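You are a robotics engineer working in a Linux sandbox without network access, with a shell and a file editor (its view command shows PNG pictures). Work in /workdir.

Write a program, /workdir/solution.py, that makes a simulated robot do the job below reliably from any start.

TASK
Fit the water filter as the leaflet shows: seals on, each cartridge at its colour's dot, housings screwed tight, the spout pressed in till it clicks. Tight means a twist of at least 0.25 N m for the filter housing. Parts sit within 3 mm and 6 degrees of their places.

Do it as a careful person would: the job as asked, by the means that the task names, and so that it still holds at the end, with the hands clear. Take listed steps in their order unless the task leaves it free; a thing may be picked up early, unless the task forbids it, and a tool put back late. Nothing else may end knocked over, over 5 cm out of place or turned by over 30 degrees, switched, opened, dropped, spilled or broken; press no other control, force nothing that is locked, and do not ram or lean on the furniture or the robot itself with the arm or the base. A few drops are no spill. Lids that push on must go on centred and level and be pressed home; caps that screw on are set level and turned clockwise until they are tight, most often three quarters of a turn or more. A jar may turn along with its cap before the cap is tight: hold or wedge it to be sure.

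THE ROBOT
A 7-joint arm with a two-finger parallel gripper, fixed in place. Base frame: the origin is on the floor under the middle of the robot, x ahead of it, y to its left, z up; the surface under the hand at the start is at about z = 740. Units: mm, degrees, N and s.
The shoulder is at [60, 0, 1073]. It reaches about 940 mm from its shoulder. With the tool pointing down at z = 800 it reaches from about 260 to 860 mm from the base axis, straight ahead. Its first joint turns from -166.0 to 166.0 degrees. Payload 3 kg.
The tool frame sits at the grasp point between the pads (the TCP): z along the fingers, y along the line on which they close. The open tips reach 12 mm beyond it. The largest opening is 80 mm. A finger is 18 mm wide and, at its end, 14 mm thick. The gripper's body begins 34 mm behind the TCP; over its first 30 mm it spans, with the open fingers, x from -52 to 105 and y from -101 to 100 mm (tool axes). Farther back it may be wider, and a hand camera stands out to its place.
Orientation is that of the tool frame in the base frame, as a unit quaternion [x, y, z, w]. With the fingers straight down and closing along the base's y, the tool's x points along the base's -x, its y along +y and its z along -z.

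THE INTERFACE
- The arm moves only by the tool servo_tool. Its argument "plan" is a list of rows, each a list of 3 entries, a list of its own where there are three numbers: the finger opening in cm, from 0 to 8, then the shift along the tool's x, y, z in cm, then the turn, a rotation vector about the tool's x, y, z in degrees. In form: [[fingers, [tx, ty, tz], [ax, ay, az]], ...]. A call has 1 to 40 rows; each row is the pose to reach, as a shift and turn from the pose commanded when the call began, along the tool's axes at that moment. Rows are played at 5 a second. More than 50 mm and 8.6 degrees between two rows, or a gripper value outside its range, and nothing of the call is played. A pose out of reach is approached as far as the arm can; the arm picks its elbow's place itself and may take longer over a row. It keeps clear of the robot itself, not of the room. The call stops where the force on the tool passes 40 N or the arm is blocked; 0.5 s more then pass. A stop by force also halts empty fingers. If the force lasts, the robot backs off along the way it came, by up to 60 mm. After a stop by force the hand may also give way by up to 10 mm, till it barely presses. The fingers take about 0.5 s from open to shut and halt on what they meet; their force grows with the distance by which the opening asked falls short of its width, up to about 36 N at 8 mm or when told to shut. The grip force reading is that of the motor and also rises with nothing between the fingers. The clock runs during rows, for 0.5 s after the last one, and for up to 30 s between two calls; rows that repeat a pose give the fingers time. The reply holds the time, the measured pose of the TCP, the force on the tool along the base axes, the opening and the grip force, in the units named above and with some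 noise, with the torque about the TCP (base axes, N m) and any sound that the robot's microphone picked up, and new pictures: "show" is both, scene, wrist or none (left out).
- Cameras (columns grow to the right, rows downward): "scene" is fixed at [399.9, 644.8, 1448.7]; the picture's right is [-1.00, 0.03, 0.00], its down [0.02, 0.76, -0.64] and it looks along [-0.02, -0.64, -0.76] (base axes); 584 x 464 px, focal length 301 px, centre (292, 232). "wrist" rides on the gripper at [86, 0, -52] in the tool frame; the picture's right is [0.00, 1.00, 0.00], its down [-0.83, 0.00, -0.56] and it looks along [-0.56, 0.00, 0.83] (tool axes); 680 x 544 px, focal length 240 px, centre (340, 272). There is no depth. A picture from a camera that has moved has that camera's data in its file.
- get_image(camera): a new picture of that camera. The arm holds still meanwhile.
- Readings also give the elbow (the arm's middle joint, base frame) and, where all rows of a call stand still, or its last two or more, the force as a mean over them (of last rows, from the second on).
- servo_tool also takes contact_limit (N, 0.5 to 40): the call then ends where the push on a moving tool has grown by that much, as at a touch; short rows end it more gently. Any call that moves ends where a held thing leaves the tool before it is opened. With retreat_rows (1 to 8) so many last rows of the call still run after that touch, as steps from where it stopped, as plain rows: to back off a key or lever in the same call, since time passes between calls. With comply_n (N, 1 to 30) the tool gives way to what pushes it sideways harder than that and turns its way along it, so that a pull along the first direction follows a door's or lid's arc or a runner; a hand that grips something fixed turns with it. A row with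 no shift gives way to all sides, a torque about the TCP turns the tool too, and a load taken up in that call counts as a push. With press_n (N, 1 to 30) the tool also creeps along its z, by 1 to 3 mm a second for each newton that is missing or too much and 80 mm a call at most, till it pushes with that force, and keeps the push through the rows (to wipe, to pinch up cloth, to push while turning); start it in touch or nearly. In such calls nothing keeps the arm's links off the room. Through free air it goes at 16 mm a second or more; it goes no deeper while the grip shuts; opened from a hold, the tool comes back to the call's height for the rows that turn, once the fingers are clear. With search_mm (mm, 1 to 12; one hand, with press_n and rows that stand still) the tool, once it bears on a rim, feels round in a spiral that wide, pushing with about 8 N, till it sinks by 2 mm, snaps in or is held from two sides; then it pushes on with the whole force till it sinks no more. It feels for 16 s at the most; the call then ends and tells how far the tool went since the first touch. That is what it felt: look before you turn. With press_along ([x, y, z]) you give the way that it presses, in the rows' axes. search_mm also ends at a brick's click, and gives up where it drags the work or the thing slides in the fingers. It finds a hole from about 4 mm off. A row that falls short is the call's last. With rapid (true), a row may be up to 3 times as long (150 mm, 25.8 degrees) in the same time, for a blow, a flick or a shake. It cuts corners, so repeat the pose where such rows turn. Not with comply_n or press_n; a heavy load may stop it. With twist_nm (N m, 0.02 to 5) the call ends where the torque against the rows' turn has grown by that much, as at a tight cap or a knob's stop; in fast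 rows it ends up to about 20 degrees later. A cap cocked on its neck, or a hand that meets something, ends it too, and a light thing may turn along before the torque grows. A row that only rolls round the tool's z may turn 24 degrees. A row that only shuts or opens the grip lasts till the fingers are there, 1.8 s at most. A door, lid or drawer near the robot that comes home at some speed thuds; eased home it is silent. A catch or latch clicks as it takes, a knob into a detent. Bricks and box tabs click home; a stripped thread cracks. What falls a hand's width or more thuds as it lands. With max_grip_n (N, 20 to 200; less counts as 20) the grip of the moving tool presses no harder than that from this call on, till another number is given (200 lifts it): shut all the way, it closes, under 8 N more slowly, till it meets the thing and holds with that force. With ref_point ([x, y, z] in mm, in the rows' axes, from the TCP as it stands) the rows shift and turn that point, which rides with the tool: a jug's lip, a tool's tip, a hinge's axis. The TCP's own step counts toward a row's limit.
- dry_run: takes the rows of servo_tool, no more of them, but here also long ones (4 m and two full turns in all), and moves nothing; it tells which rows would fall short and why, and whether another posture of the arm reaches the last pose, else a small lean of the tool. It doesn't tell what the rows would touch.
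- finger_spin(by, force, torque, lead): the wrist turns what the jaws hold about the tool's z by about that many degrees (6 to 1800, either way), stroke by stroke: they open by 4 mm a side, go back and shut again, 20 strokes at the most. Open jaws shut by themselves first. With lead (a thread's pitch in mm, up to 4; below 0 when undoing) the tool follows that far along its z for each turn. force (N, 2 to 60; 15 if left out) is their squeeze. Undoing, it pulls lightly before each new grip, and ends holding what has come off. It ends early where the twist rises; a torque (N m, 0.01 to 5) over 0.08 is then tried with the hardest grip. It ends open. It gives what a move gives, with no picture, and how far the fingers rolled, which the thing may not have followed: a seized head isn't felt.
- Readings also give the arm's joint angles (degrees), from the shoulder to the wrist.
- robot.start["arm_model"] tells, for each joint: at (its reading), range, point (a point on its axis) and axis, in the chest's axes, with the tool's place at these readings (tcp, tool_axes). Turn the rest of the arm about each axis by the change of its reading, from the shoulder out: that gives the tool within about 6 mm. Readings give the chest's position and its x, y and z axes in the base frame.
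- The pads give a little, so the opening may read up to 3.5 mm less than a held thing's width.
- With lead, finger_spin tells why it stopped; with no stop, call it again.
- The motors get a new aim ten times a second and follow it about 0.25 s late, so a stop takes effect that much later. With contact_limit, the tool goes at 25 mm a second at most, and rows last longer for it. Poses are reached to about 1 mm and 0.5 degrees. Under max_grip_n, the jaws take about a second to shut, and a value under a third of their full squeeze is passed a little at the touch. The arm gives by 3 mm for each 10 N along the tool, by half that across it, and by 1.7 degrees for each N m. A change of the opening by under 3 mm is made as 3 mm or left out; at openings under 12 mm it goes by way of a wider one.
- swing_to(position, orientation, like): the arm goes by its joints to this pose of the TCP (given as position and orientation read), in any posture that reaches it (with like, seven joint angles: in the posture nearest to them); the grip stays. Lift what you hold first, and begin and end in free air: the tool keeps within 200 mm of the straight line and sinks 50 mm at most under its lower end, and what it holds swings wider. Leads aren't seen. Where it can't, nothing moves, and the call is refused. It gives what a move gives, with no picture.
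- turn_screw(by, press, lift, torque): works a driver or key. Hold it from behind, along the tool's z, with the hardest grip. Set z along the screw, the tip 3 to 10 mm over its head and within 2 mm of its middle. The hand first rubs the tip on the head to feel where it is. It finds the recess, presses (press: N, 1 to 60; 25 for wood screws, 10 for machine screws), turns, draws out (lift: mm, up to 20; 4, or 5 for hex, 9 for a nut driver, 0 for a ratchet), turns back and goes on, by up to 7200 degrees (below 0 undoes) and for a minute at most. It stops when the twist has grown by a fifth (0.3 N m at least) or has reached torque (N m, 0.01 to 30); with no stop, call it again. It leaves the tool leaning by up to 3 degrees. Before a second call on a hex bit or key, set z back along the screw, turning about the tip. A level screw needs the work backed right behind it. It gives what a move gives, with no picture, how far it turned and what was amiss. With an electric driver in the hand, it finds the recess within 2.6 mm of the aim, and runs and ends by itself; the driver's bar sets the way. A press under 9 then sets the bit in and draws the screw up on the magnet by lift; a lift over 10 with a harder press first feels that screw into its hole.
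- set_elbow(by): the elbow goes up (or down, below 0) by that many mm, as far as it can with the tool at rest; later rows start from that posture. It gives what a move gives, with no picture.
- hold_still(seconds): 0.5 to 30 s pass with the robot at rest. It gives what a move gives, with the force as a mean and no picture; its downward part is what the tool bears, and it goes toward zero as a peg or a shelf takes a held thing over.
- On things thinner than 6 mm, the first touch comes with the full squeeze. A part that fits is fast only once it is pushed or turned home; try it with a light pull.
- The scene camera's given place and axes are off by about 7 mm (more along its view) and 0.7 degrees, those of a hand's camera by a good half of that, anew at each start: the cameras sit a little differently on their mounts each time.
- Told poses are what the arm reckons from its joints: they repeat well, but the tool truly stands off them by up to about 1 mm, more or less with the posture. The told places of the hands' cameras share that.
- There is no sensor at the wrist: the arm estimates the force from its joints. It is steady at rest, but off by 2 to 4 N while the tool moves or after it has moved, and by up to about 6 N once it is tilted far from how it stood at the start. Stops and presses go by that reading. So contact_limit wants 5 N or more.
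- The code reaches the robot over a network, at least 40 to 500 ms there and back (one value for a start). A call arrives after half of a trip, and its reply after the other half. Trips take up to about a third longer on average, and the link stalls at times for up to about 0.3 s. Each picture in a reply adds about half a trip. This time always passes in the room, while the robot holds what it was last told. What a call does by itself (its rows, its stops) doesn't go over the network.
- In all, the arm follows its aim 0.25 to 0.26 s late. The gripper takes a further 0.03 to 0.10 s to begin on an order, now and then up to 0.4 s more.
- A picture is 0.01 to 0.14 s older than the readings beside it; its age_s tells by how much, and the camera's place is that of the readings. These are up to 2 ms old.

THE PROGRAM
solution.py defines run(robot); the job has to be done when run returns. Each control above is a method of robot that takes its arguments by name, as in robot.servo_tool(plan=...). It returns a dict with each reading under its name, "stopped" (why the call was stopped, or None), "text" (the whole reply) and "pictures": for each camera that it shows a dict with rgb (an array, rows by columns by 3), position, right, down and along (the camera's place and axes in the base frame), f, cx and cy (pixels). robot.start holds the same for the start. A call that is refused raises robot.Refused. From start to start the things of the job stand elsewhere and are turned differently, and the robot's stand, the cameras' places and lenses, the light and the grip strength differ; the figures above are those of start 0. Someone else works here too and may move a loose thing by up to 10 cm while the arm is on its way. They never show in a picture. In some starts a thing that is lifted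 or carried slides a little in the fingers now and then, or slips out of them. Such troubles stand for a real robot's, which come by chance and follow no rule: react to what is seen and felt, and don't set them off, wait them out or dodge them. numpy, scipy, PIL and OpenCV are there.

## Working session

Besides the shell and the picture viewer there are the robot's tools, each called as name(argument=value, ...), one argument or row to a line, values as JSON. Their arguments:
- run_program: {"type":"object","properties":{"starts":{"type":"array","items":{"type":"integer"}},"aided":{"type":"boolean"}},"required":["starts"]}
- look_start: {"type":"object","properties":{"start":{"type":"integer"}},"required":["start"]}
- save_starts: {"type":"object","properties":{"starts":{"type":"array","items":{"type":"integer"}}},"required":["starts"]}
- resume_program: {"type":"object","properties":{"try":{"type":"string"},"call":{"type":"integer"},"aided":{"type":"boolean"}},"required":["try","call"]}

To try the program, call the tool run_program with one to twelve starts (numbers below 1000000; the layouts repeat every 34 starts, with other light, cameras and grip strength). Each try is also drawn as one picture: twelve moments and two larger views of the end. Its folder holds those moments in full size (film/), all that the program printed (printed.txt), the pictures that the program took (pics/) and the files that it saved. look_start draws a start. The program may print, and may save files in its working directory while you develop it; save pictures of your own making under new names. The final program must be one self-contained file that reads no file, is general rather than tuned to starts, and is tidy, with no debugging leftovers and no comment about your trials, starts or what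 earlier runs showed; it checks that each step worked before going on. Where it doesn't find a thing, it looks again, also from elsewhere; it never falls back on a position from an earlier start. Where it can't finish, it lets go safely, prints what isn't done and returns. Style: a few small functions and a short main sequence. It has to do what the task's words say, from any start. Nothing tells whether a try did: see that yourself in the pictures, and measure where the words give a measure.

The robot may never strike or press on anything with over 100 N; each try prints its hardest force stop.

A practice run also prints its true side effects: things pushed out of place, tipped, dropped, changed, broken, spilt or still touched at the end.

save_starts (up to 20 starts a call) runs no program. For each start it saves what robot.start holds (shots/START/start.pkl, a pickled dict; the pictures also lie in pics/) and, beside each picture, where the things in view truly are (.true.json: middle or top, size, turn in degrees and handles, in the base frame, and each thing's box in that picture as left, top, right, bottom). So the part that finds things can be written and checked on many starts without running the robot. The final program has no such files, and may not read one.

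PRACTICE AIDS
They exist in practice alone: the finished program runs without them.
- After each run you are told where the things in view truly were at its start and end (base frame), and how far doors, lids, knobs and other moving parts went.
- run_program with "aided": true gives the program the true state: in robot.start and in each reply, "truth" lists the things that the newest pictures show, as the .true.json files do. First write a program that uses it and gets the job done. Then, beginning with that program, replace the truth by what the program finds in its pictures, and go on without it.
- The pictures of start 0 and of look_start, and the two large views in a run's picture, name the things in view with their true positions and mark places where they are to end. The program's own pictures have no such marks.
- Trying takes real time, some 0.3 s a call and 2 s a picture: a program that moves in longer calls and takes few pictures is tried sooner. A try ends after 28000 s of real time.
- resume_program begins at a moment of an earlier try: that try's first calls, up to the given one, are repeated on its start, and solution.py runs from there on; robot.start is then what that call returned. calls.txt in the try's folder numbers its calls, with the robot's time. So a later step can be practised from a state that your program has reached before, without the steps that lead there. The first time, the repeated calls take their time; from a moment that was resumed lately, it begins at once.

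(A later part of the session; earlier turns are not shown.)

```bash
cd /workdir && cat src/a_geo.py src/b_shapes.py src/c_see.py
```

```text
"""Fits the water filter: seals, cartridges, housings, spout.

Lengths are in mm and angles in degrees. A pose is a 4x4 matrix in the base frame.
"""
from contextlib import suppress
from dataclasses import dataclass
from functools import lru_cache
from itertools import permutations, product

import cv2
import numpy as np
from scipy.ndimage import gaussian_filter1d
from scipy.spatial import ConvexHull, cKDTree
from scipy.spatial.transform import Rotation

inv, norm = np.linalg.inv, np.linalg.norm

VERBOSE = False  # DEV
TABLE = 740     # height of the table
CLEAR = TABLE + 220     # a height at which the empty hand passes over all things
BACK = 75       # how far the hand stands back to look at a part
CAMERA = np.array([86, 0, -52])     # the wrist camera's place in the tool's frame
CELL = 4        # of the grids in which things are searched for


class Trouble(Exception):
    """A step did not work."""


# ---------------------------------------------------------------- poses

def nudge(shift=(0, 0, 0), turn=(0, 0, 0)):
    """The pose made of a shift and a rotation vector."""
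    result = np.eye(4)
    result[:3, :3] = cv2.Rodrigues(np.radians(np.array(turn, float)))[0]
    result[:3, 3] = shift
    return result


def pose(place=(0, 0, 0), spin=0, lean=0):
    """The pose that is spun about z, then leant about its own y."""
    return nudge(place, (0, 0, spin)) @ nudge(turn=(0, lean, 0))


def downward(place, spin, tilt=0):
    """A tool pose that points down; a tilt below 0 lifts the camera's side."""
    return pose(place, spin, 180 - tilt)


def raised(where, height):
    return nudge((0, 0, height)) @ where


def spun(where, step=15):
    return [nudge(where[:3, 3], (0, 0, spin)) @ nudge(-where[:3, 3]) @ where for spin in range(0, 360, step)]


def backed(tool, distance):
    return tool @ nudge((0, 0, -distance))


def turn_of(where):
    return Rotation.from_matrix(where[:3, :3]).as_rotvec(degrees=True)


def apply(where, points):
    return np.asarray(points) @ where[:3, :3].T + where[:3, 3]


def distance(a, b):
    return norm(a[:3, 3] - b[:3, 3])


def bearing(vector):
    return np.degrees(np.arctan2(vector[1], vector[0]))


def lean_of(where):
    """The angle between a pose's z and the vertical."""
    return np.degrees(np.arccos(np.clip(where[2, 2], -1, 1)))


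def is_upright(where):
    return lean_of(where) < 45


def between(a, b, step=40, turn=7.5):
    """Poses on the straight way from a to b, with b and without a."""
    way = inv(a) @ b
    shift, rotation = way[:3, 3], turn_of(way)
    count = int(max(norm(shift) / step, norm(rotation) / turn)) + 1
    return [a @ nudge(shift * k / count, rotation * k / count) for k in range(1, count + 1)]


# ---------------------------------------------------------------- what the things are like

def rod(radius, bottom, top, where=np.eye(4)):
    """Points on the side of a cylinder round the z axis of a pose."""
    angles = np.linspace(0, 2 * np.pi, 32 if radius > 8 else 16, endpoint=False)
    levels = np.linspace(bottom, top, int(np.ceil((top - bottom) / 8)) + 1)
    return apply(where, [(radius * np.cos(a), radius * np.sin(a), z) for z in levels for a in angles])


def bevelled(radius, bottom, top, low=1, high=1):
    """Points on a cylinder whose lower and upper edges are bevelled."""
    return np.vstack([rod(radius - low, bottom, bottom), rod(radius, bottom + low, top - high), rod(radius - high, top, top)])


def block(low, high, step=8):
    """Points that fill a box."""
    return np.array(list(product(*(np.linspace(a, b, int(np.ceil((b - a) / step)) + 1) for a, b in zip(low, high)))))


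def tube(radius, line):
    """Short rods along a line in the x-z plane."""
    return [rod(radius, 0, norm(b - a), pose(a, 0, bearing((b - a)[[2, 0]]))) for a, b in zip(line, line[1:])]


def stances(height, lean=0, spins=(0,)):
    """The ways in which a thing may rest on the table."""
    return [pose((0, 0, height), spin, lean) for spin in spins]


def grips(level, tilts):
    """Poses of the tool across a round part's axis, in the part's frame."""
    tilts = sorted({*tilts, *np.negative(tilts)})
    return [downward((0, 0, level), spin, tilt) for spin in range(0, 360, 15) for tilt in tilts]


def wall_grip(side, spin, tilt, level):
    """A pose of the tool astride a seal's wall. Turned off the seal's y axis, the inner finger doesn't wedge in it."""
    return pose(spin=side) @ pose((0, 24.5, 0), spin) @ downward((-tilt / 10, 0, level), 0, tilt)


@dataclass(eq=False)
class Kind:
    name: str
    pieces: list    # convex clouds of points, each with the tint that it shows against its background
    probes: list    # points that should (weight above 0) or should not show a tint
    stances: list
    count: int = 1
    askew: list = ()    # stances in which it may lie on other things after a fall
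    grips: list = ()
    holds: list = ()     # poses on its thin wall or tube, with x along it, where it can be pinched as it lies
    opening: float = 0   # of the fingers round it
    widths: tuple = ()   # between which it reads in the grip
    squeeze: float = 0
    rise: float = 0      # how far above its seat it is free
    slack: float = 3     # how far short of its seat it may stop and yet be in


@dataclass(eq=False)
class Thing:
    kind: Kind
    pose: np.ndarray

    def points(self):
        return apply(self.pose, np.vstack([points for points, _ in self.kind.pieces]))


PINS = [pose((along, 0, 0)) for along in (-85, 0, 85)]
SOCKET = pose((155, 0, 0))
DOT = (-27.1, -45.4, 30)
HEAD = Kind(
    "filter head",
    [(np.vstack([block((-129 + e, -60 + e, z), (189 - e, 44 - e, z)) for e, z in ((1.2, 1.2), (0, 4), (0, 26), (1.2, 28.8), (4, 30))]), "plain"),
     (rod(5, 0, 19, pose((-99.5, 44, 15), 90, 90)), "plain"), (rod(11.8, 30, 50, SOCKET), "blue")]
    + [(rod(21.5, 30, 46, pin), "plain") for pin in PINS]
    + [(np.vstack([rod(5.9, 46, 64.5, pin), rod(4.4, 66, 66, pin)]), "blue") for pin in PINS],
    [(block((-115, -50, 28), (175, 34, 28), 42), "white", 1),
     (block((-115, -74, 0), (175, -74, 0), 30), "plain", -1),
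     (block((-150, -40, 0), (-150, 30, 0), 70), "plain", -.3),
     (apply(SOCKET, [(0, 0, 40), (0, 0, 48)]), "blue", .5),
     (block((-85, 0, 56), (85, 0, 56), 85), "blue", .5)],
    stances(0, 0, range(0, 360, 6)))

SLOPE = pose(spin=90, lean=36)
LEAFLET = Kind(
    "leaflet",
    [(apply(SLOPE, block((0, -215, 0), (0, 215, 330), 12)), "plain")],
    [(apply(SLOPE, block((0, -200, 8), (0, 200, 88), 80)), "plain", 1),
     (apply(SLOPE, block((0, -222, 8), (0, 222, 8), 500)), "plain", -.3),
     (block((-200, -8, 0), (200, -8, 0), 40), "plain", -.7)],
    stances(0, 0, range(-20, 21, 2)))

REST = Kind(
    "seal rest",
    [(block((-125, y - 4, 0), (125, y + 4, 12)), "orange") for y in (-15, 15)],
    [(block((-120, -15, 8), (120, 15, 8), 30), "orange", 1),
     (block((-120, -30, 8), (120, 30, 8), 60), "orange", -1),
     (block((-134, -15, 8), (134, 15, 8), 300), "orange", -.2)],
    stances(0, 0, range(0, 180, 3)))

STAND = Kind(
    "spout stand",
    [(rod(35, 3, 6), "orange"), (rod(13, 6, 28), "orange")],
    [(rod(27, 4, 4), "orange", 1), (rod(44, 4, 4), "orange", -1)],
    stances(0))

SEAL = Kind(
    "seal",
    [(bevelled(27, -2, 2), "dark")],
    [(rod(25, 0, 0), "dark", 1), (rod(17, 0, 0), "dark", -.5), (rod(33, 0, 0), "dark", -.5)],
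    stances(2) + stances(14) + stances(27, 90, range(0, 180, 15)), count=3,
    askew=[stance for lift, lean in product((2, 8, 14, 32, 46), range(0, 91, 15)) if lift < 14 or lean < 50
           for stance in stances(lift + 25 * np.sin(np.radians(lean)), lean, range(0, 360, 15 + 345 * (lean == 0)))],
    grips=[wall_grip(side, spin, 0, 10.5) for side in np.arange(11, 360, 22.5) for spin in (0, 180)]
    + [wall_grip(-8 * sense * np.cos(np.radians(spin)), spin, sense * tilt, level)
       for spin in (0, 180) for sense in (-1, 1) for tilt, level in ((10, 9.5), (15, 9), (25, 10.3))],
    holds=[pose(spin=side) @ nudge((0, 25, 0)) for side in range(0, 360, 15)],
    opening=20, widths=(3, 8), squeeze=20, rise=48)

CARTRIDGES = {tint: Kind(
    tint + " cartridge",
    [(points, "plain") for points in (bevelled(17.4, -35, -30, 1.2, 0), rod(16.8, -30, 30), bevelled(17.4, 30, 35, 0, 1.2))],
    [(rod(8, -28, 20)[::3], tint, 1), (rod(28, -20, 20)[::5], "plain", -.7), (block((0, 0, -48), (0, 0, 48), 96), tint, -.3)],
    stances(35) + stances(17.5, 90, range(0, 180, 10)),
    askew=stances(47.5, 90, range(0, 180, 10)) + stances(24, 75, range(0, 360, 15)) + stances(36, 55, range(0, 360, 15)),
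    grips=grips(25, (0, 15, 30, 38, 45, 53, 70, 90)) + grips(-25, (90, 110, 135)),
    opening=62, widths=(32, 36), squeeze=20, rise=35) for tint in ("white", "black", "orange")}

HOUSING = Kind(
    "housing",
    [(bevelled(27.9, -50, -36), "blue"), (rod(24.7, -36, 34), "plain"), (bevelled(26.1, 34, 50, 1, 1.9), "blue")],
    [(np.vstack([rod(24, -43, -43), rod(24, 43, 43)]), "blue", 1),
     (np.vstack([rod(38, -43, -43), rod(38, 43, 43)]), "blue", -.5),
     (rod(8, -10, 10), "blue", -.5)],
    stances(50) + stances(27.2, 91.1, range(0, 180, 10)), count=3,
    askew=stances(57, 90, range(0, 180, 10)) + stances(38, 75, range(0, 360, 15)) + stances(52, 55, range(0, 360, 15)),
    grips=grips(39, (0, 15, 30, 45, 55, 75, 90)) + grips(0, [90]) + grips(-43, (90, 105, 120, 135)),
    opening=78, widths=(47, 58), squeeze=200, rise=90)

CANS = (HOUSING, *CARTRIDGES.values())

NECK = np.array([(0, 0, 112), (4, 0, 121), (12, 0, 131.5), (21, 0, 136.5), (31, 0, 137),
                 (41, 0, 137), (52, 0, 132), (61, 0, 119), (61, 0, 97)])
NECK_FROM_ABOVE = [(block((12, y - 1, 135), (56, y + 1, 135), 4), tint, weight)
                   for y, weight in ((0, .5), (-8, -.25), (8, -.25)) for tint in ("grey", "chrome")]
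SPOUT_LINE = np.vstack([block((0, 0, 5), (0, 0, 100), 16), NECK])
SPOUT = Kind(
    "spout",
    [(points, "plain") for points in [rod(5, 0, 20), rod(9, 20, 50), rod(4, 50, 112)] + tube(4, NECK)],
    [(SPOUT_LINE, "chrome", 1),
     (np.vstack([(SPOUT_LINE - (30, 0, 70)) * (width, 1, height) + (30, 0, 70)
                 for width, height in ((.5, .8), (1.5, 1.2))]), "chrome", -1)],
    stances(7, 1.3) + [stance @ pose(spin=face) for stance in stances(11.6, 93, range(0, 360, 4)) for face in (90, -90)],
    askew=[stance @ pose(spin=face + roll) for lean, lift, face, roll in product((75, 90, 105), (20, 35), (90, -90), range(-45, 46, 15))
           for stance in stances(lift - 80 * np.cos(np.radians(lean)), lean, range(0, 360, 6))],
    grips=[downward((12, 0, 129), spin, tilt) for spin in (0, 180) for tilt in (-10, 0, 10)]
    + [nudge((30, 0, 137), (roll, 0, 0)) @ downward((0, 0, 0), spin, tilt)
       for spin in (0, 180) for tilt in (-20, 0, 20) for roll in (-20, 20)]
    + [pose((0, 0, 95), spin) @ downward((np.copysign(9, -tilt), 0, 0), 0, tilt)
       for spin in (90, -90) for tilt in (-55, -45, 45, 55)],
    holds=[pose((0, 0, level), lean=90) for level in range(62, 111, 12)] + [nudge((31, 0, 137))],
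    opening=24, widths=(6, 11), squeeze=200, rise=35, slack=12)


# ---------------------------------------------------------------- seeing

def ramp(value, zero, one):
    return np.clip((value - zero) / (one - zero), 0, 1)


def tints_of(rgb):
    """How far each pixel shows each tint, with the green table as the measure of the light."""
    red, green, blue = cv2.split(rgb)
    table = rgb[(green > 1.15 * np.maximum(red, blue)) & (green > 20)]
    light = np.median(table, 0) / (.68, 1, .75) if len(table) > 2000 else np.full(3, 110)
    red, green, blue = cv2.split(cv2.GaussianBlur(rgb, (0, 0), .6) / light.astype(np.float32))
    level = (red + green + blue) / 3 + .03
    tints = {"plain": ramp((green - np.maximum(red, blue)) / level, .22, .1),
             "blue": ramp((blue - green) / level, .1, .5),
             "orange": ramp((red - green) / level, .05, .3)}
    grey = tints["plain"] * (1 - tints["blue"]) * (1 - tints["orange"])
    black, value = grey * ramp(level, .6, .35), cv2.GaussianBlur(rgb.max(2), (0, 0), .6) + 3
    thin = ramp(value / cv2.morphologyEx(value, cv2.MORPH_CLOSE, np.ones((7, 7))), .8, .55)
    streaks = grey * ramp(cv2.erode(value, np.ones((5, 5))) / cv2.dilate(value, np.ones((5, 5))), .85, .65)
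    chrome = cv2.morphologyEx(streaks, cv2.MORPH_OPEN, cv2.getStructuringElement(cv2.MORPH_ELLIPSE, (5, 5)))
    return {**tints, "grey": grey, "black": black, "white": grey * ramp(level, .55, .8),
            "dark": np.maximum(black, thin), "chrome": chrome}


def sample(image, pixels):
    pixels = (pixels - .5).astype(np.float32)
    return cv2.remap(image, pixels[..., 0], pixels[..., 1], cv2.INTER_LINEAR)


def hand_boxes(opening):
    """Boxes, as low and high corner in the tool's frame, that hold the fingers, the palm and the camera."""
    gap = opening / 2
    finger = np.array([((-9, gap, -6), (9, gap + 14, 12)), ((-11, gap, -34), (11, gap + 27, -6))])
    return np.vstack([finger, np.sort(finger * (1, -1, 1), 1),
                      [((-32, -102, -105), (32, 102, -34)), ((-52, -45, -200), (50, 45, -40))],
                      [((30, -25, -110), (110, 25, -38))]])


class View:
    """A picture from the wrist camera."""

    def __init__(self, picture, tool, opening):
        self.rgb = picture["rgb"].astype(np.float32)
        self.tints = tints_of(self.rgb)
        self.tool = tool
        self.told = np.eye(4)
        self.told[:3, :3] = Rotation.from_matrix(np.column_stack([picture[k] for k in ("right", "down", "along")])).as_matrix()
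        self.told[:3, 3] = picture["position"]
        self.camera = self.told
        self.focal, self.centre = picture["f"], np.array([picture["cx"], picture["cy"]])
        self.opening = opening
        self.remount(np.eye(4))

    def remount(self, mount):
        """Takes in how the camera truly sits on the hand, and marks the pixels that the hand leaves free."""
        self.camera = self.told @ mount
        self.free = np.zeros(self.rgb.shape[:2], np.float32)
        self.free[4:-4, 4:-4] = 1
        for low, high in hand_boxes(self.opening)[:5]:
            corners = apply(inv(self.camera) @ self.tool, block(low - 2, high + 2, 1000))
            cv2.fillConvexPoly(self.free, cv2.convexHull(self.pixels(corners).astype(np.int32)), 0)

    def pixels(self, points):
        """Where points, given in the camera's frame, lie in the picture."""
        return points[..., :2] / np.maximum(points[..., 2:], 1) * self.focal + self.centre


def blend(views, tint, points, unseen=0):
    """The mean of a tint at a grid of points, over the views that see them."""
    total, count = .05 * unseen, .05
    for view in views:
        pixels = view.pixels(apply(inv(view.camera), points))
        seen = sample(view.free, pixels)
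        total, count = total + seen * sample(view.tints[tint], pixels), count + seen
    return total / count


def likeness(views, probes, where):
    """How well probes suit the views at a pose."""
    return sum(weight * blend(views, tint, apply(where, points)[None]).mean() for points, tint, weight in probes)


def grid(reach, height=0):
    ticks = np.arange(-reach, reach + 1, CELL)
    return np.stack(np.meshgrid(ticks, ticks, [height], indexing="ij"), -1)[:, :, 0]


def search(views, kind, origin, reach, allowed=None, most=1, askew=()):
    """Scores and poses, best first, at which a kind's probes suit the views, within reach of a pose on the table."""
    rim = int(max(norm(points, axis=1).max() for points, _, _ in kind.probes) / CELL) + 2
    layer = lru_cache(None)(lambda tint, z: blend(views, tint, apply(origin, grid(reach + rim * CELL, z))))
    cells, ways = grid(reach), [*kind.stances, *askew]
    size = len(cells)
    best, which = np.full((size, size), -9, np.float32), np.zeros((size, size), int)
    for number, stance in enumerate(ways):
        score = np.zeros_like(best)
        for points, tint, weight in kind.probes:
            for i, j, k in np.round(apply(stance, points) / (CELL, CELL, 2)).astype(int) + (rim, rim, 0):
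                score += weight / len(points) * layer(tint, 2 * k)[i:i + size, j:j + size]
        which[score > best] = number
        best = np.maximum(best, score)
    if allowed:
        middles = np.array([apply(stance, kind.probes[0][0].mean(0)) for stance in ways])
        best[~allowed(apply(origin, cells + middles[which]))] = -9
    for _ in range(most):
        i, j = np.unravel_index(best.argmax(), best.shape)
        yield best[i, j], origin @ nudge(cells[i, j]) @ ways[which[i, j]]
        cv2.circle(best, (int(j), int(i)), {SEAL: 16, SPOUT: 48}.get(kind, 24) // CELL, -9, -1)


def outline(pixels):
    """Spots round a cloud of pixels: the two points that each lies between, their shares, the outward normal."""
    ends = cv2.convexHull(pixels.astype(np.float32), returnPoints=False).ravel()
    ends = np.column_stack([ends, np.roll(ends, -1)])
    sides = pixels[ends[:, 1]] - pixels[ends[:, 0]]
    lengths = norm(sides, axis=1) + 1e-9
    reached = np.cumsum(lengths)
    count = int(np.clip(reached[-1] / 3, 12, 120))
    marks = (np.arange(count) + .5) * reached[-1] / count
    side = np.searchsorted(reached, marks)
    share = (reached[side] - marks) / lengths[side]
    return ends[side], np.column_stack([share, 1 - share])[..., None], sides[side, ::-1] * (1, -1) / lengths[side, None]


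def silhouette(view, kind, relative):
    """The outline of a shape at a pose in the camera's frame, as far as it shows: ends, shares, normals and tints."""
    clouds = [(points, view.pixels(apply(relative, points)), tint) for points, tint in kind.pieces]
    inside = {tint: np.zeros_like(view.free) for _, tint in kind.pieces}
    for _, pixels, tint in clouds:
        for covered in {tint, "plain"} & set(inside):
            cv2.fillConvexPoly(inside[covered], cv2.convexHull(pixels.astype(np.int32)), 1)
    found = []
    for points, pixels, tint in clouds:
        ends, shares, normals = outline(pixels)
        spots = (pixels[ends] * shares).sum(1)[None]
        seen = ((sample(view.free, spots) > .99) & (sample(inside[tint], spots + 2.5 * normals) < .5))[0]
        found.append((points[ends][seen], shares[seen], normals[seen], np.full(seen.sum(), tint)))
    return [np.concatenate(column) for column in zip(*found)]


def edge_offsets(view, spots, normals, tints, reach, any_edge):
    """How far along its normal from each spot the picture has an edge, best one where the tint ends; nan for none."""
    steps = np.arange(-reach - 3, reach + 3.1, .5)
    line = spots[:, None] + normals[:, None] * steps[:, None]
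    slope = norm(gaussian_filter1d(sample(view.rgb, line), 1.2, 1, 1), axis=2)
    shown = sum(sample(view.tints[tint], line) * (tints == tint)[:, None] for tint in set(tints))
    before, peak, after = slope[:, 5:-7], slope[:, 6:-6], slope[:, 7:-5]
    drop = shown[:, 2:-10] - shown[:, 10:-2] + any_edge * ramp(peak, 0, 8)
    merit = ((peak >= before) & (peak > after) & (drop > .25)) * drop * np.sqrt(peak)
    best = np.arange(len(spots)), merit.argmax(1)
    fine = (before - after)[best] / (2 * (before - 2 * peak + after)[best] - 1e-9)
    return np.where(merit[best] > 0, steps[6:-6][best[1]] + fine / 2, np.nan)


def match_edges(view, kind, relative, reach, any_edge=0):
    """Pairs the shape's outline with edges in the picture."""
    ends, shares, normals, tints = silhouette(view, kind, relative)
    spots = (view.pixels(apply(relative, ends)) * shares).sum(1)
    offsets = edge_offsets(view, spots, normals, tints, reach, any_edge) if len(spots) else np.zeros(0)
    return ends, shares, normals, spots + normals * offsets[:, None]


def fit(views, kind, relative, spread, reaches=(6, 3, 2, 1.5), any_edge=0):
    """The numbers, about as large as spread, for which relative(numbers, view) lays the shape on the edges.

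    Also gives the share of the outline that then lies on an edge.
    """
    def misses(units):
        return np.concatenate([
            (((view.pixels(apply(relative(units * spread, view), ends)) * shares).sum(1) - edges) * normals).sum(1)
            for view, (ends, shares, normals, edges) in zip(views, pairs)])

    units, unit = np.zeros(len(spread)), np.eye(len(spread))
    for reach in reaches:
        pairs = [match_edges(view, kind, relative(units * spread, view), reach, any_edge) for view in views]
        for _ in range(4):
            left = np.nan_to_num(misses(units))
            slopes = np.array([np.nan_to_num(misses(units + 1e-3 * change)) - left for change in unit]) / 1e-3
            weighted = slopes / (max(.4, reach / 4) ** 2 + left ** 2)
            units = units - np.linalg.solve(weighted @ slopes.T + 5 * unit, weighted @ left + 5 * units)
    left = np.abs(misses(units))
    return units * spread, np.sum(left < 1) / max(len(left), 30)
```

```bash
cd /workdir && cat src/d_arm.py src/e_find.py
```

```text
# ---------------------------------------------------------------- the arm

class Arm:
    """The robot, moved from pose to pose."""

    def __init__(self, robot):
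        self.robot = robot
        self.model = {key: np.array(value, float) for key, value in robot.start["arm_model"].items()}
        self.chest = nudge(robot.start["chest position"])
        self.shoulder = apply(self.chest, self.model["point"][0]) * (1, 1, 0)
        self.opening = 80
        self.mount = np.eye(4)
        self.note(robot.start)

    def note(self, reply):
        self.reply, self.width = reply, reply["width"]
        self.tool = nudge(reply["position"], Rotation.from_quat(reply["orientation"]).as_rotvec(degrees=True))
        return reply

    def bearing(self, where):
        return bearing(where[:3, 3] - self.shoulder)

    def polar(self, direction, radius, height):
        return self.shoulder + apply(pose(spin=direction), (radius, 0, height))

    def forward(self, joints):
        """The tool's pose at these joint angles, and how it changes with each; a turn counts at 200 mm."""
        chain, points, axes = self.chest, [], []
        for angle, point, axis in zip(joints - self.model["at"], self.model["point"], self.model["axis"]):
            points.append(apply(chain, point))
            axes.append(chain[:3, :3] @ axis)
            chain = chain @ nudge(point, axis * angle) @ nudge(-point)
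        tool = chain @ nudge(self.model["tcp"], Rotation.from_matrix(self.model["tool_axes"].T).as_rotvec(degrees=True))
        return tool, np.radians(np.hstack([np.cross(axes, tool[:3, 3] - points), 200 * np.array(axes)]).T)

    def posture(self, goal, joints=None):
        """Joint angles, with the elbow up and well within their ranges, that reach the goal; else None."""
        if joints is None:
            roll = self.bearing(goal) - bearing(goal[:3, 1]) + 90
            joints = np.array([self.bearing(goal), 20, 0, 110, 0, 50, (roll + 225) % 360 - 225])
        low, high = self.model["range"].T + [(10, 10, 10, 32, 10, 12, 4), (-10, -10, -10, -10, -10, -10, -4)]
        for _ in range(40):
            tool, change = self.forward(joints)
            error = np.r_[goal[:3, 3] - tool[:3, 3], 200 * np.radians(turn_of(goal @ inv(tool)))]
            undo = change.T @ inv(change @ change.T + 1e-3 * np.eye(6))
            step = undo @ error - (np.eye(7) - undo @ change) @ (joints * (0, 0, .6, 0, .1, 0, 0))
            if norm(error) < .5 and norm(step) < .5:
                break
            joints = np.clip(joints + step / max(1, norm(step) / 25), low, high)
        return joints if norm(error) < 2 else None

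    def aloft(self, tool, height=CLEAR):
        """A pose above a pose, and as much nearer and more upright as it has to be for the arm to reach it."""
        above = raised(tool, max(0, height - tool[2, 3]))
        easy = downward(self.polar(self.bearing(tool), 560, above[2, 3]), bearing(tool[:3, 1]) - 90)
        return next((row for row in [above] + between(above, easy, 15, 5) if self.posture(row) is not None), easy)

    def arc(self, start, goal):
        """Poses on the way that the joints take from start to goal."""
        first, last = self.posture(start, np.array(self.reply["joint angles"])), self.posture(goal)
        if first is None or last is None:
            return None
        count = int(abs(last - first).max() / 12) + 1
        return [start] + [self.forward(first + (last - first) * k / count)[0] for k in range(1, count)] + [goal]

    def call(self, control, **arguments):
        """Uses one of the robot's controls. Gives why it stopped, or None."""
        try:
            return self.note(getattr(self.robot, control)(**arguments))["stopped"]
        except self.robot.Refused as refusal:
            raise Trouble(refusal) from refusal

    def swing(self, goal):
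        joints, orientation = self.posture(goal), Rotation.from_matrix(goal[:3, :3]).as_quat()
        if joints is None:
            raise Trouble("a pose is out of reach")
        try:
            stopped = self.call("swing_to", position=goal[:3, 3].tolist(), orientation=orientation.tolist(), like=joints.tolist())
        except Trouble:
            way = self.arc(self.tool, goal)
            stopped = self.move(*way) if way else "there is no way to a pose"
        if stopped:
            raise Trouble(stopped)

    def play(self, poses, **options):
        ways = [inv(self.tool) @ goal for goal in poses]
        plan = [[self.opening / 10, (way[:3, 3] / 10).tolist(), turn_of(way).tolist()] for way in ways]
        return self.call("servo_tool", plan=plan, **options)

    def move(self, *goals, **options):
        """Goes straight from goal to goal, and raises Trouble if it is stopped."""
        rows = [row for a, b in zip((self.tool, *goals), goals) for row in between(a, b)]
        for k in range(0, len(rows), 20):
            stopped = self.play(rows[k:k + 20], **options)
            if stopped:
                raise Trouble(stopped)

    def settle(self, goal):
        for _ in range(3):
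            if distance(self.tool, goal) > .5 or norm(turn_of(inv(self.tool) @ goal)) > .3:
                self.move(goal)

    def feel(self, goal):
        """Goes toward the goal, slowly at the end, till it meets something. Tells whether it did."""
        rows = between(self.tool, goal, 1.5)
        return bool(self.play(rows[-9::-12][::-1] + rows[-8:], contact_limit=7))

    def press(self, force, poses=None, **options):
        """Presses straight down, on the spot unless poses are given."""
        self.play(poses or [self.tool] * 10, press_n=force, press_along=(-self.tool[2, :3]).tolist(), **options)

    def rise(self):
        if self.tool[2, 3] < CLEAR - 3:
            self.move(self.aloft(self.tool))

    def hover(self, goal):
        """Brings the empty hand to a pose from above."""
        self.rise()
        self.swing(self.aloft(goal))
        self.move(goal)

    def jaws(self, opening, **options):
        self.opening = opening
        self.play([self.tool] * 3, **options)

    def look(self):
        self.play([self.tool] * 2, show="wrist")
        view = View(self.reply["pictures"]["wrist"], self.tool, self.width)
        view.remount(self.mount)
        return view

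    def look_from(self, goal):
        self.swing(goal)
        return self.look()


# ---------------------------------------------------------------- finding things

def refine(views, kind, guess, spread, **options):
    """The pose near the guess, moved along the base's axes, that suits the pictures best, and how well."""
    def moved(numbers):
        return nudge(guess[:3, 3] + numbers[:3], numbers[3:]) @ nudge(-guess[:3, 3]) @ guess

    numbers, support = fit(views, kind, lambda x, view: inv(view.camera) @ moved(x), np.array(spread), **options)
    return moved(numbers), support


def locate(views, kind, guess, **options):
    """The same for a loose thing, which may be the other way round or, if nothing else suits, lean on something."""
    lies = 45 < lean_of(guess) < 135
    turned = pose(guess[:3, 3], bearing(-guess[:3, 2]), lean_of(guess)) if lies else guess @ pose(lean=180)
    spin = 0 if kind is SEAL and lean_of(guess) < 5 else 20
    fits = [refine(views, kind, start, (20, 20, 0, 0, 0, spin), **options)
            for start in ([guess, turned] if kind is HOUSING else [guess])]
    where, support = max(fits, key=lambda found: found[1])
    if support < (.6 if kind in CANS else .85) and kind.grips:
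        leaning, better = refine(views, kind, where, (20, 20, 10, 15, 15, spin), **options)
        if better > support + .12:
            return leaning, better
    return where, support


def on_table(where):
    return pose((*where[:2, 3], TABLE), bearing(where[:3, 0]))


def spot_head(arm):
    """The head's rough pose, looked for from ever more directions."""
    ahead = arm.bearing(arm.tool)
    for radius, aside in product((460, 580), (0, 40, -40, 80, -80, 120, -120)):
        direction = np.clip(ahead + aside, -150, 150)
        view = arm.look_from(downward(arm.polar(direction, radius, TABLE + 300), direction))
        for _, guess in search([view], HEAD, on_table(arm.tool), 560, most=2):
            head, support = refine([view], HEAD, guess, (20, 20, 4, .5, .5, 10))
            if support > .6:
                return on_table(head)
    raise Trouble("the filter head was not found")


def circle(arm, head):
    """Close views from all sides of the head."""
    stops = (-30, 200, -90), (-30, 160, 0), (90, 200, 0), (90, 200, 90), (0, 160, 180), (90, 200, 180)
    return [arm.look_from(downward(apply(head, (along, 0, height)), arm.bearing(head) + spin)) for along, height, spin in stops]


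def sweep(arm, head, shift=0):
    """Views of the whole table, from the far side and from the near side."""
    ahead = arm.bearing(head) + shift
    far = [downward(arm.polar(ahead + aside, 700, TABLE + 290), ahead + aside + 180, -18) for aside in (28, 0, -34)]
    near = [downward(arm.polar(ahead + aside, 470, TABLE + 290), ahead + aside) for aside in (-34, 0, 24)]
    return [arm.look_from(goal) for goal in far + near]


def calibrate(arm, views, rough):
    """The head's exact pose. Finds, along with it, how the camera truly sits on the hand."""
    def head(numbers):
        return rough @ pose((*numbers[:2], 0), numbers[2])

    numbers, support = fit(views, HEAD, lambda x, view: inv(view.told @ nudge(x[3:6], x[6:])) @ head(x),
                           np.array([20, 20, 5, 8, 8, 8, 1, 1, 1]), (14, 9, 5, 3, 2, 1.5))
    print('calib', numbers.round(2), round(support, 2))  # DEV
    if support < .6:
        raise Trouble("the filter head could not be measured")
    arm.mount = nudge(numbers[3:6], numbers[6:])
    for view in views:
        view.remount(arm.mount)
    return head(numbers)


def read_dots(views, head):
    """The colours of the dots, pin by pin."""
    dots = np.array([[apply(head @ pin, DOT) for pin in PINS]])
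    shown = {tint: blend(views, tint, dots)[0] for tint in CARTRIDGES}
    return max(permutations(CARTRIDGES), key=lambda order: sum(shown[tint][k] for k, tint in enumerate(order)))


def table_edges(views, head):
    """The green table's outline, as rows (a, b, c) for which a x + b y + c is the distance beyond an edge."""
    cells = apply(head, grid(720))
    green = cv2.erode((blend(views, "plain", cells, 1) < .4).astype(np.uint8), np.ones((5, 5)))
    labels = cv2.connectedComponents(green)[1]
    return ConvexHull(cells[labels == np.bincount(labels[labels > 0]).argmax(), :2]).equations


def look_down(arm, spot):
    """A view from straight above a spot on the table."""
    camera = downward(spot + (0, 0, 300), bearing(spot - arm.shoulder) + 180, -18)
    arm.hover(arm.aloft(camera @ nudge(-CAMERA)))
    return arm.look()


def look_into(arm, holder):
    """The pose of a spout that is upright in the stand or in the head's socket, and whether there is one."""
    seat, tint = (SPOUT.stances[0], "orange") if holder.kind is STAND else (raised(SOCKET, 30), "blue")
    views = [look_down(arm, on_table(holder.pose @ seat)[:3, 3])]
    if holder.kind is STAND:
        holder.pose = locate(views, STAND, holder.pose)[0]
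    where = max(spun(holder.pose @ seat, 1), key=lambda way: likeness(views, NECK_FROM_ABOVE, way))
    bare_mouth = likeness(views, [(rod(7.5, 21, 21), tint, 1)], where)
    print('   spout in', holder.kind.name, round(likeness(views, NECK_FROM_ABOVE, where), 2), round(bare_mouth, 2), TRUTH(arm, SPOUT, where))  # DEV
    return where, likeness(views, NECK_FROM_ABOVE, where) > .2 and bare_mouth < .35


class Bench:
    """What is on the table."""

    def __init__(self, arm):
        self.arm = arm
        rough = spot_head(arm)
        close, wide = circle(arm, rough), sweep(arm, rough)
        self.head = Thing(HEAD, calibrate(arm, close + wide, rough))
        self.dots = read_dots(close, self.head.pose)
        self.edges = table_edges(wide, self.head.pose)
        self.leaflet = Thing(LEAFLET, next(search(wide, LEAFLET, self.head.pose @ nudge((0, 240, 0)), 160))[1])
        self.fitted, self.loose, self.held, self.origin = [], [], None, None
        self.mishap, self.misses = False, []    # whether anything has failed, and the tool's poses in failed grips
        self.update(wide)

    def inset(self, points):
        """How far points lie within the table's edges."""
        return -(points[..., :2] @ self.edges[:, :2].T + self.edges[:, 2]).max(-1)

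    def is_clear(self, points):
        """Whether points lie over the table and beside the leaflet."""
        to_leaflet = apply(inv(self.leaflet.pose), points)
        return (self.inset(points) > 12) & ((abs(to_leaflet[..., 0]) > 220) | (to_leaflet[..., 1] < -15))

    def is_open(self, points):
        """Whether they lie beside the head, too."""
        return self.is_clear(points) & (abs(apply(inv(self.head.pose), points)[..., :2] - (30, -8)) > (165, 58)).any(-1)

    def on_pin(self, where):
        return lean_of(where) < 30 and any(norm((inv(self.head.pose @ pin) @ where)[:2, 3]) < 7 for pin in PINS)

    def on_rest(self, seal):
        """The rest on which a seal lies flat, or None."""
        return next((rest for rest in self.of(REST) if lean_of(seal.pose) < 5
                     and (abs((inv(rest.pose) @ seal.pose)[:3, 3] - (0, 0, 14)) < (120, 8, 2.5)).all()), None)

    def find(self, kind, wide, close):
        """The loose things of a kind: on the open table in the wide views, in any way near the head in the close ones."""
        wanted, matches, found = kind.count - sum(thing.kind is kind for thing in self.fitted), [], []
        searches = [(wide, search(wide, kind, self.head.pose, 640, self.is_open, kind.count + 3))]
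        if close:
            searches += [(close, search(close, kind, self.head.pose @ nudge((40, 50, 0)), 280, self.is_clear, kind.count + 3, kind.askew))]
        for views, guesses in searches if wanted else ():
            for score, guess in guesses:
                where, support = locate(views, kind, guess, any_edge=.3 * (kind is SPOUT))
                print('   cand', kind.name, where[:3, 3], round(lean_of(where)), round(score, 2), round(support, 2)) if VERBOSE else 0  # DEV
                if support > .35 and score * support > .09 and not self.on_pin(where):
                    matches.append((score * support, where))
        for _, where in sorted(matches, key=lambda match: -match[0]):
            if all(distance(where, other.pose) > (18 if kind is SEAL else 30) for other in found):
                found.append(Thing(kind, where))
        return found[:wanted]

    def look_over(self, shift=0):
        wide = sweep(self.arm, self.head.pose, shift)
        spots = apply(self.head.pose, [(-160, -40, 0), (0, -40, 0), (160, -40, 0), (160, 150, 0), (0, 150, 0), (-160, 150, 0)])
        self.update(wide, [look_down(self.arm, spot) for spot in spots if self.mishap])

    def update(self, wide, close=()):
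        self.loose = [thing for kind in (REST, STAND, SEAL, *CANS) for thing in self.find(kind, wide, close)]
        upright = [look_into(self.arm, holder) for holder in self.of(STAND) + [self.head] * self.mishap]
        self.loose += [Thing(SPOUT, where) for where, seen in upright if seen] or self.find(SPOUT, wide, close)
        print('   loose', [(t.kind.name[:3], *apply(inv(self.head.pose), t.pose[:3, 3]).round().astype(int).tolist(), round(lean_of(t.pose))) for t in self.loose])  # DEV
        for seal in self.of(SEAL):
            rest = self.on_rest(seal)
            if rest:
                along = (inv(rest.pose) @ seal.pose)[0, 3]
                seal.pose = pose((*seal.pose[:2, 3], TABLE + 14), bearing(rest.pose[:3, 0]) + np.copysign(90, along))

    def of(self, kind):
        return [thing for thing in self.loose if thing.kind is kind]

    def things(self):
        return [self.head, self.leaflet] + self.fitted + self.loose
```

```bash
cd /workdir && cat src/f_plan.py
```

```text
# ---------------------------------------------------------------- planning

def gap(points, boxes):
    """The least distance from points to boxes."""
    points = points[norm(points, axis=1) < 260]
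    beyond = np.maximum(abs(points[:, None] - boxes.mean(1)) - (boxes[:, 1] - boxes[:, 0]) / 2, 0)
    return norm(beyond, axis=2).min(initial=50)


class Room:
    """Tells how far the hand, and what it holds, keep from the things on the table."""

    def __init__(self, things, opening, touched=(), spare=0):
        """The fingers may come near the touched things, and with their tips by spare nearer to any other."""
        self.boxes = hand_boxes(opening)
        self.tips, self.corners = (np.vstack([block(*box, 1000) for box in part]) for part in np.split(self.boxes, [4]))
        self.boxes[:4] -= (0, 0, spare)
        self.all = np.vstack([thing.points() for thing in things])
        self.untouched = np.vstack([thing.points() for thing in things if thing not in touched])

    def __call__(self, tool, held=None):
        if apply(tool, self.tips)[:, 2].min() < TABLE - 1:
            return 0
        gaps = [gap(apply(inv(tool), self.untouched), self.boxes[:4]), gap(apply(inv(tool), self.all), self.boxes[4:]),
                apply(tool, self.corners)[:, 2].min() - TABLE]
        if held:
            own = Thing(held.kind, np.eye(4)).points()
            gaps.append(gap(apply(inv(tool @ held.pose), self.all), np.array([[own.min(0), own.max(0)]])))
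        return min(gaps)


def is_handy(kind, where, grip):
    """Whether the tool points down well enough and, on a lying part, has its fingers side by side."""
    tool = where @ grip
    return lean_of(tool) > 123 and (kind is SEAL or is_upright(where) or abs(tool[2, 1]) < .1)


def effort(arm, room, tool, rise):
    """How awkward it is to work at a pose, and the wrist's roll there; infinite where it can't be done."""
    look = backed(tool, BACK)
    clear = min(map(room, (tool, backed(tool, 25), backed(tool, 50), look, raised(look, 60), raised(tool, rise / 2))))
    joints = arm.posture(tool) if clear > 3 else None
    if joints is None or any(arm.posture(near, joints) is None for near in (look, raised(tool, rise))):
        return np.inf, 0
    strains = 16 - clear, 58 - joints[3], abs(joints[4]) - 40, 10 - joints[5], abs(joints[6] + 45) - 142
    return np.maximum(strains, 0) @ (4, 1.5, .5, 1, 6), joints[6]


def choose(bench, part, start, goals, grips):
    """The easiest grip on a part that lies at start, and goal for it; or None."""
    arm, kind = bench.arm, part.kind
    others = [thing for thing in bench.things() if thing is not part]
    spaced = [seal for seal in bench.of(SEAL) if distance(seal.pose, part.pose) > 75]
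    touched = bench.of(REST) + spaced if kind is SEAL and bench.on_rest(part) else ()
    rooms = Room(others, kind.opening, touched, 4 * (kind is SEAL)), Room(others, kind.widths[1] + 12, [bench.head])
    known = {}

    def cost(end, tool):
        key = end, (tool.round(1) + 0).tobytes()
        if key not in known:
            known[key] = effort(arm, rooms[end], tool, kind.rise)
        return known[key]

    def misses(tool):
        return sum(distance(tool, miss) < 15 and abs(np.diag(inv(miss) @ tool)).min() > .94 for miss in bench.misses)

    pairs = [(360 - lean_of(start @ grip) - lean_of(goal @ grip), grip, goal)
             for grip in grips if is_handy(kind, start, grip) for goal in goals if is_handy(kind, goal, grip)]
    best, chosen = np.inf, None
    for tilts, grip, goal in sorted(pairs, key=lambda pair: pair[0]):
        first, roll = cost(0, start @ grip) if tilts / 2 < best else (np.inf, 0)
        if tilts / 2 + first < best:
            second, last_roll = cost(1, goal @ grip)
            total = tilts / 2 + first + second + abs(last_roll - roll) / 20 + abs(last_roll + 45) / 40 + 60 * misses(start @ grip)
            if total < best:
                best, chosen = total, (grip, goal)
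    if chosen: print('   choose', kind.name[:3], round(best), ' '.join('%d/%d/%d' % (180 - lean_of(t), abs(np.degrees(np.arcsin(t[2, 1]))) + .5, round(bearing(t[:3, 1]) - 90 - arm.bearing(t)) % 360) for t in (start @ chosen[0], chosen[1] @ chosen[0])))  # DEV
    return chosen


def free_spots(bench, part, count=3):
    """Clear places on the table, handy for the arm and near the part, as poses."""
    arm = bench.arm
    spots = np.array([arm.polar(arm.bearing(part.pose) + aside, radius, TABLE) for aside in range(-70, 71, 3) for radius in range(420, 701, 20)])
    clear = cKDTree(np.vstack([thing.points()[:, :2] for thing in bench.things() if thing is not part])).query(spots[:, :2])[0]
    merit = np.minimum(np.minimum(clear, bench.inset(spots)), 130) - norm(spots - part.pose[:3, 3], axis=1) / 12
    merit -= abs(norm((spots - arm.shoulder)[:, :2], axis=1) - 540) / 8
    found = []
    for _ in range(count):
        found.append(spots[merit.argmax()])
        merit[norm(spots - found[-1], axis=1) < 70] = -np.inf
    return [nudge(spot) for spot in found]


def standing(bench, part):
    """Poses in which a part would stand upright, in its stand or on a free spot."""
    spots = [stand.pose for stand in bench.of(STAND)] if part.kind is SPOUT else free_spots(bench, part)
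    return [goal for spot in spots for goal in spun(spot @ part.kind.stances[0])]


def lying(bench, part):
    """Poses on free spots in which a part would lie so that it can be stood up."""
    ways = [spot @ pose(spin=bench.arm.bearing(spot) + side) @ part.kind.stances[1]
            for spot in free_spots(bench, part) for side in (-70, 70)]
    return [way for way in ways if choose(bench, part, way, standing(bench, part), part.kind.grips)]


def pinches(part, skews=(0,), rolls=(0,)):
    """Grips from above on a seal or the spout that lies anyhow; a tilted hand takes it with the pads' lower corners."""
    found, tilts, depths = [], (0, -20, 20, -35, 35), (1.5, 6) if part.kind is SEAL else (4, 8)
    for hold, flip, skew, tilt, roll, depth in product(part.kind.holds, (0, 180), skews, tilts, rolls, depths):
        spot = part.pose @ hold
        tool = downward(spot[:3, 3], bearing(spot[:3, 0]) + flip + skew, tilt) @ nudge(turn=(roll, 0, 0))
        corner = np.array([9 * np.sign(-tool[2, 0] * abs(tilt)), 0, 12])
        tool = tool @ nudge(-corner * (.6, 0, 1))
        if abs(spot[2, 0]) < .5:
            found.append(inv(part.pose) @ raised(tool, spot[2, 3] - depth - apply(tool, corner)[2]))
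    return found


def tipping(bench, part):
    """Poses just above free spots from which a seal or the spout, let go, sinks flat and lies handily."""
    attitude, sides = nudge(-part.pose[:3, 3]) @ part.pose, (-70, 70)
    if part.kind is SEAL:
        level = np.cross(attitude[:3, 2], (0, 0, np.copysign(1, attitude[2, 2])))
        attitude, sides = nudge(turn=level * max(0, 25 - abs(lean_of(attitude) - 90))) @ attitude, range(0, 360, 45)
    points = Thing(part.kind, attitude).points()
    hung = nudge((*-points.mean(0)[:2], 5 - points[:, 2].min())) @ attitude
    return [spot @ pose(spin=bench.arm.bearing(spot) + side - bearing(hung[:3, 2])) @ hung
            for spot in free_spots(bench, part) for side in sides]


def moves(bench, parts, seats):
    """Parts with goals and grips, from the most wanted on: to a seat, else to a handier place."""
    yield from ((part, seats, part.kind.grips) for part in parts if lean_of(part.pose) < 25)
    yield from ((part, standing(bench, part), part.kind.grips) for part in parts if part.kind is not SEAL)
    yield from ((part, lying(bench, part), part.kind.grips) for part in parts if part.kind in CANS)
    for slants in (), ((-22, 0, 22), (-12, 0, 12)):
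        yield from ((part, tipping(bench, part), pinches(part, *slants)) for part in parts if part.kind.holds)


def clearing_moves(bench, parts):
    """The same for taking a neighbour of the parts out of the way."""
    apart = {other: min(distance(other.pose, part.pose) for part in parts)
             for other in bench.loose if other.kind in CANS and other not in parts}
    return ((other, standing(bench, other), other.kind.grips) for other in sorted(apart, key=apart.get) if apart[other] < 170)


def first_move(bench, options):
    """The first of these parts that can be moved, with its grip and its goal; or None."""
    for part, goals, grips in options:
        chosen = choose(bench, part, part.pose, goals, grips)
        if chosen:
            return part, *chosen


def pushes(bench, part):
    """Ways to push a lying part into the open with the shut fingers: how awkward, the tool's first pose and its last."""
    others = [thing for thing in bench.things() if thing is not part]
    before, after = Room(bench.things(), 0), Room(others, 0)
    crowd = cKDTree(after.all[:, :2])
    for quarter in range(0, 360, 90):
        direction = bearing(part.pose[:3, 2]) + quarter
        way = pose(spin=direction)[:3, 0]
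        swept = [part.points() + way * gone for gone in (0, 20, 40, 60)]
        space = [min(crowd.query(points[:, :2])[0].min(), bench.inset(points).min(), 50) for points in swept]
        if space[-1] < space[0] + 15 or min(space) < space[0] - 2:
            continue
        for spin, tilt, height in product(range(0, 360, 90), (0, -30, 30), (21, 47)[:1 + (part.kind is HOUSING)]):
            middle = downward((*part.pose[:2, 3], TABLE + height), direction + spin, tilt)
            behind = (nudge(-way * back) @ middle for back in range(20, 100, 3))
            first = next((tool for tool in behind if gap(apply(inv(tool), swept[0]), after.boxes) > 6), middle)
            last = nudge(way * 66) @ first
            if all(after(row) > 3 for row in between(first, last, 15)):
                cost = effort(bench.arm, before, first, 40)[0] + effort(bench.arm, after, last, 40)[0]
                if cost < np.inf:
                    yield cost + abs(tilt) - 3 * space[-1], first, last
```

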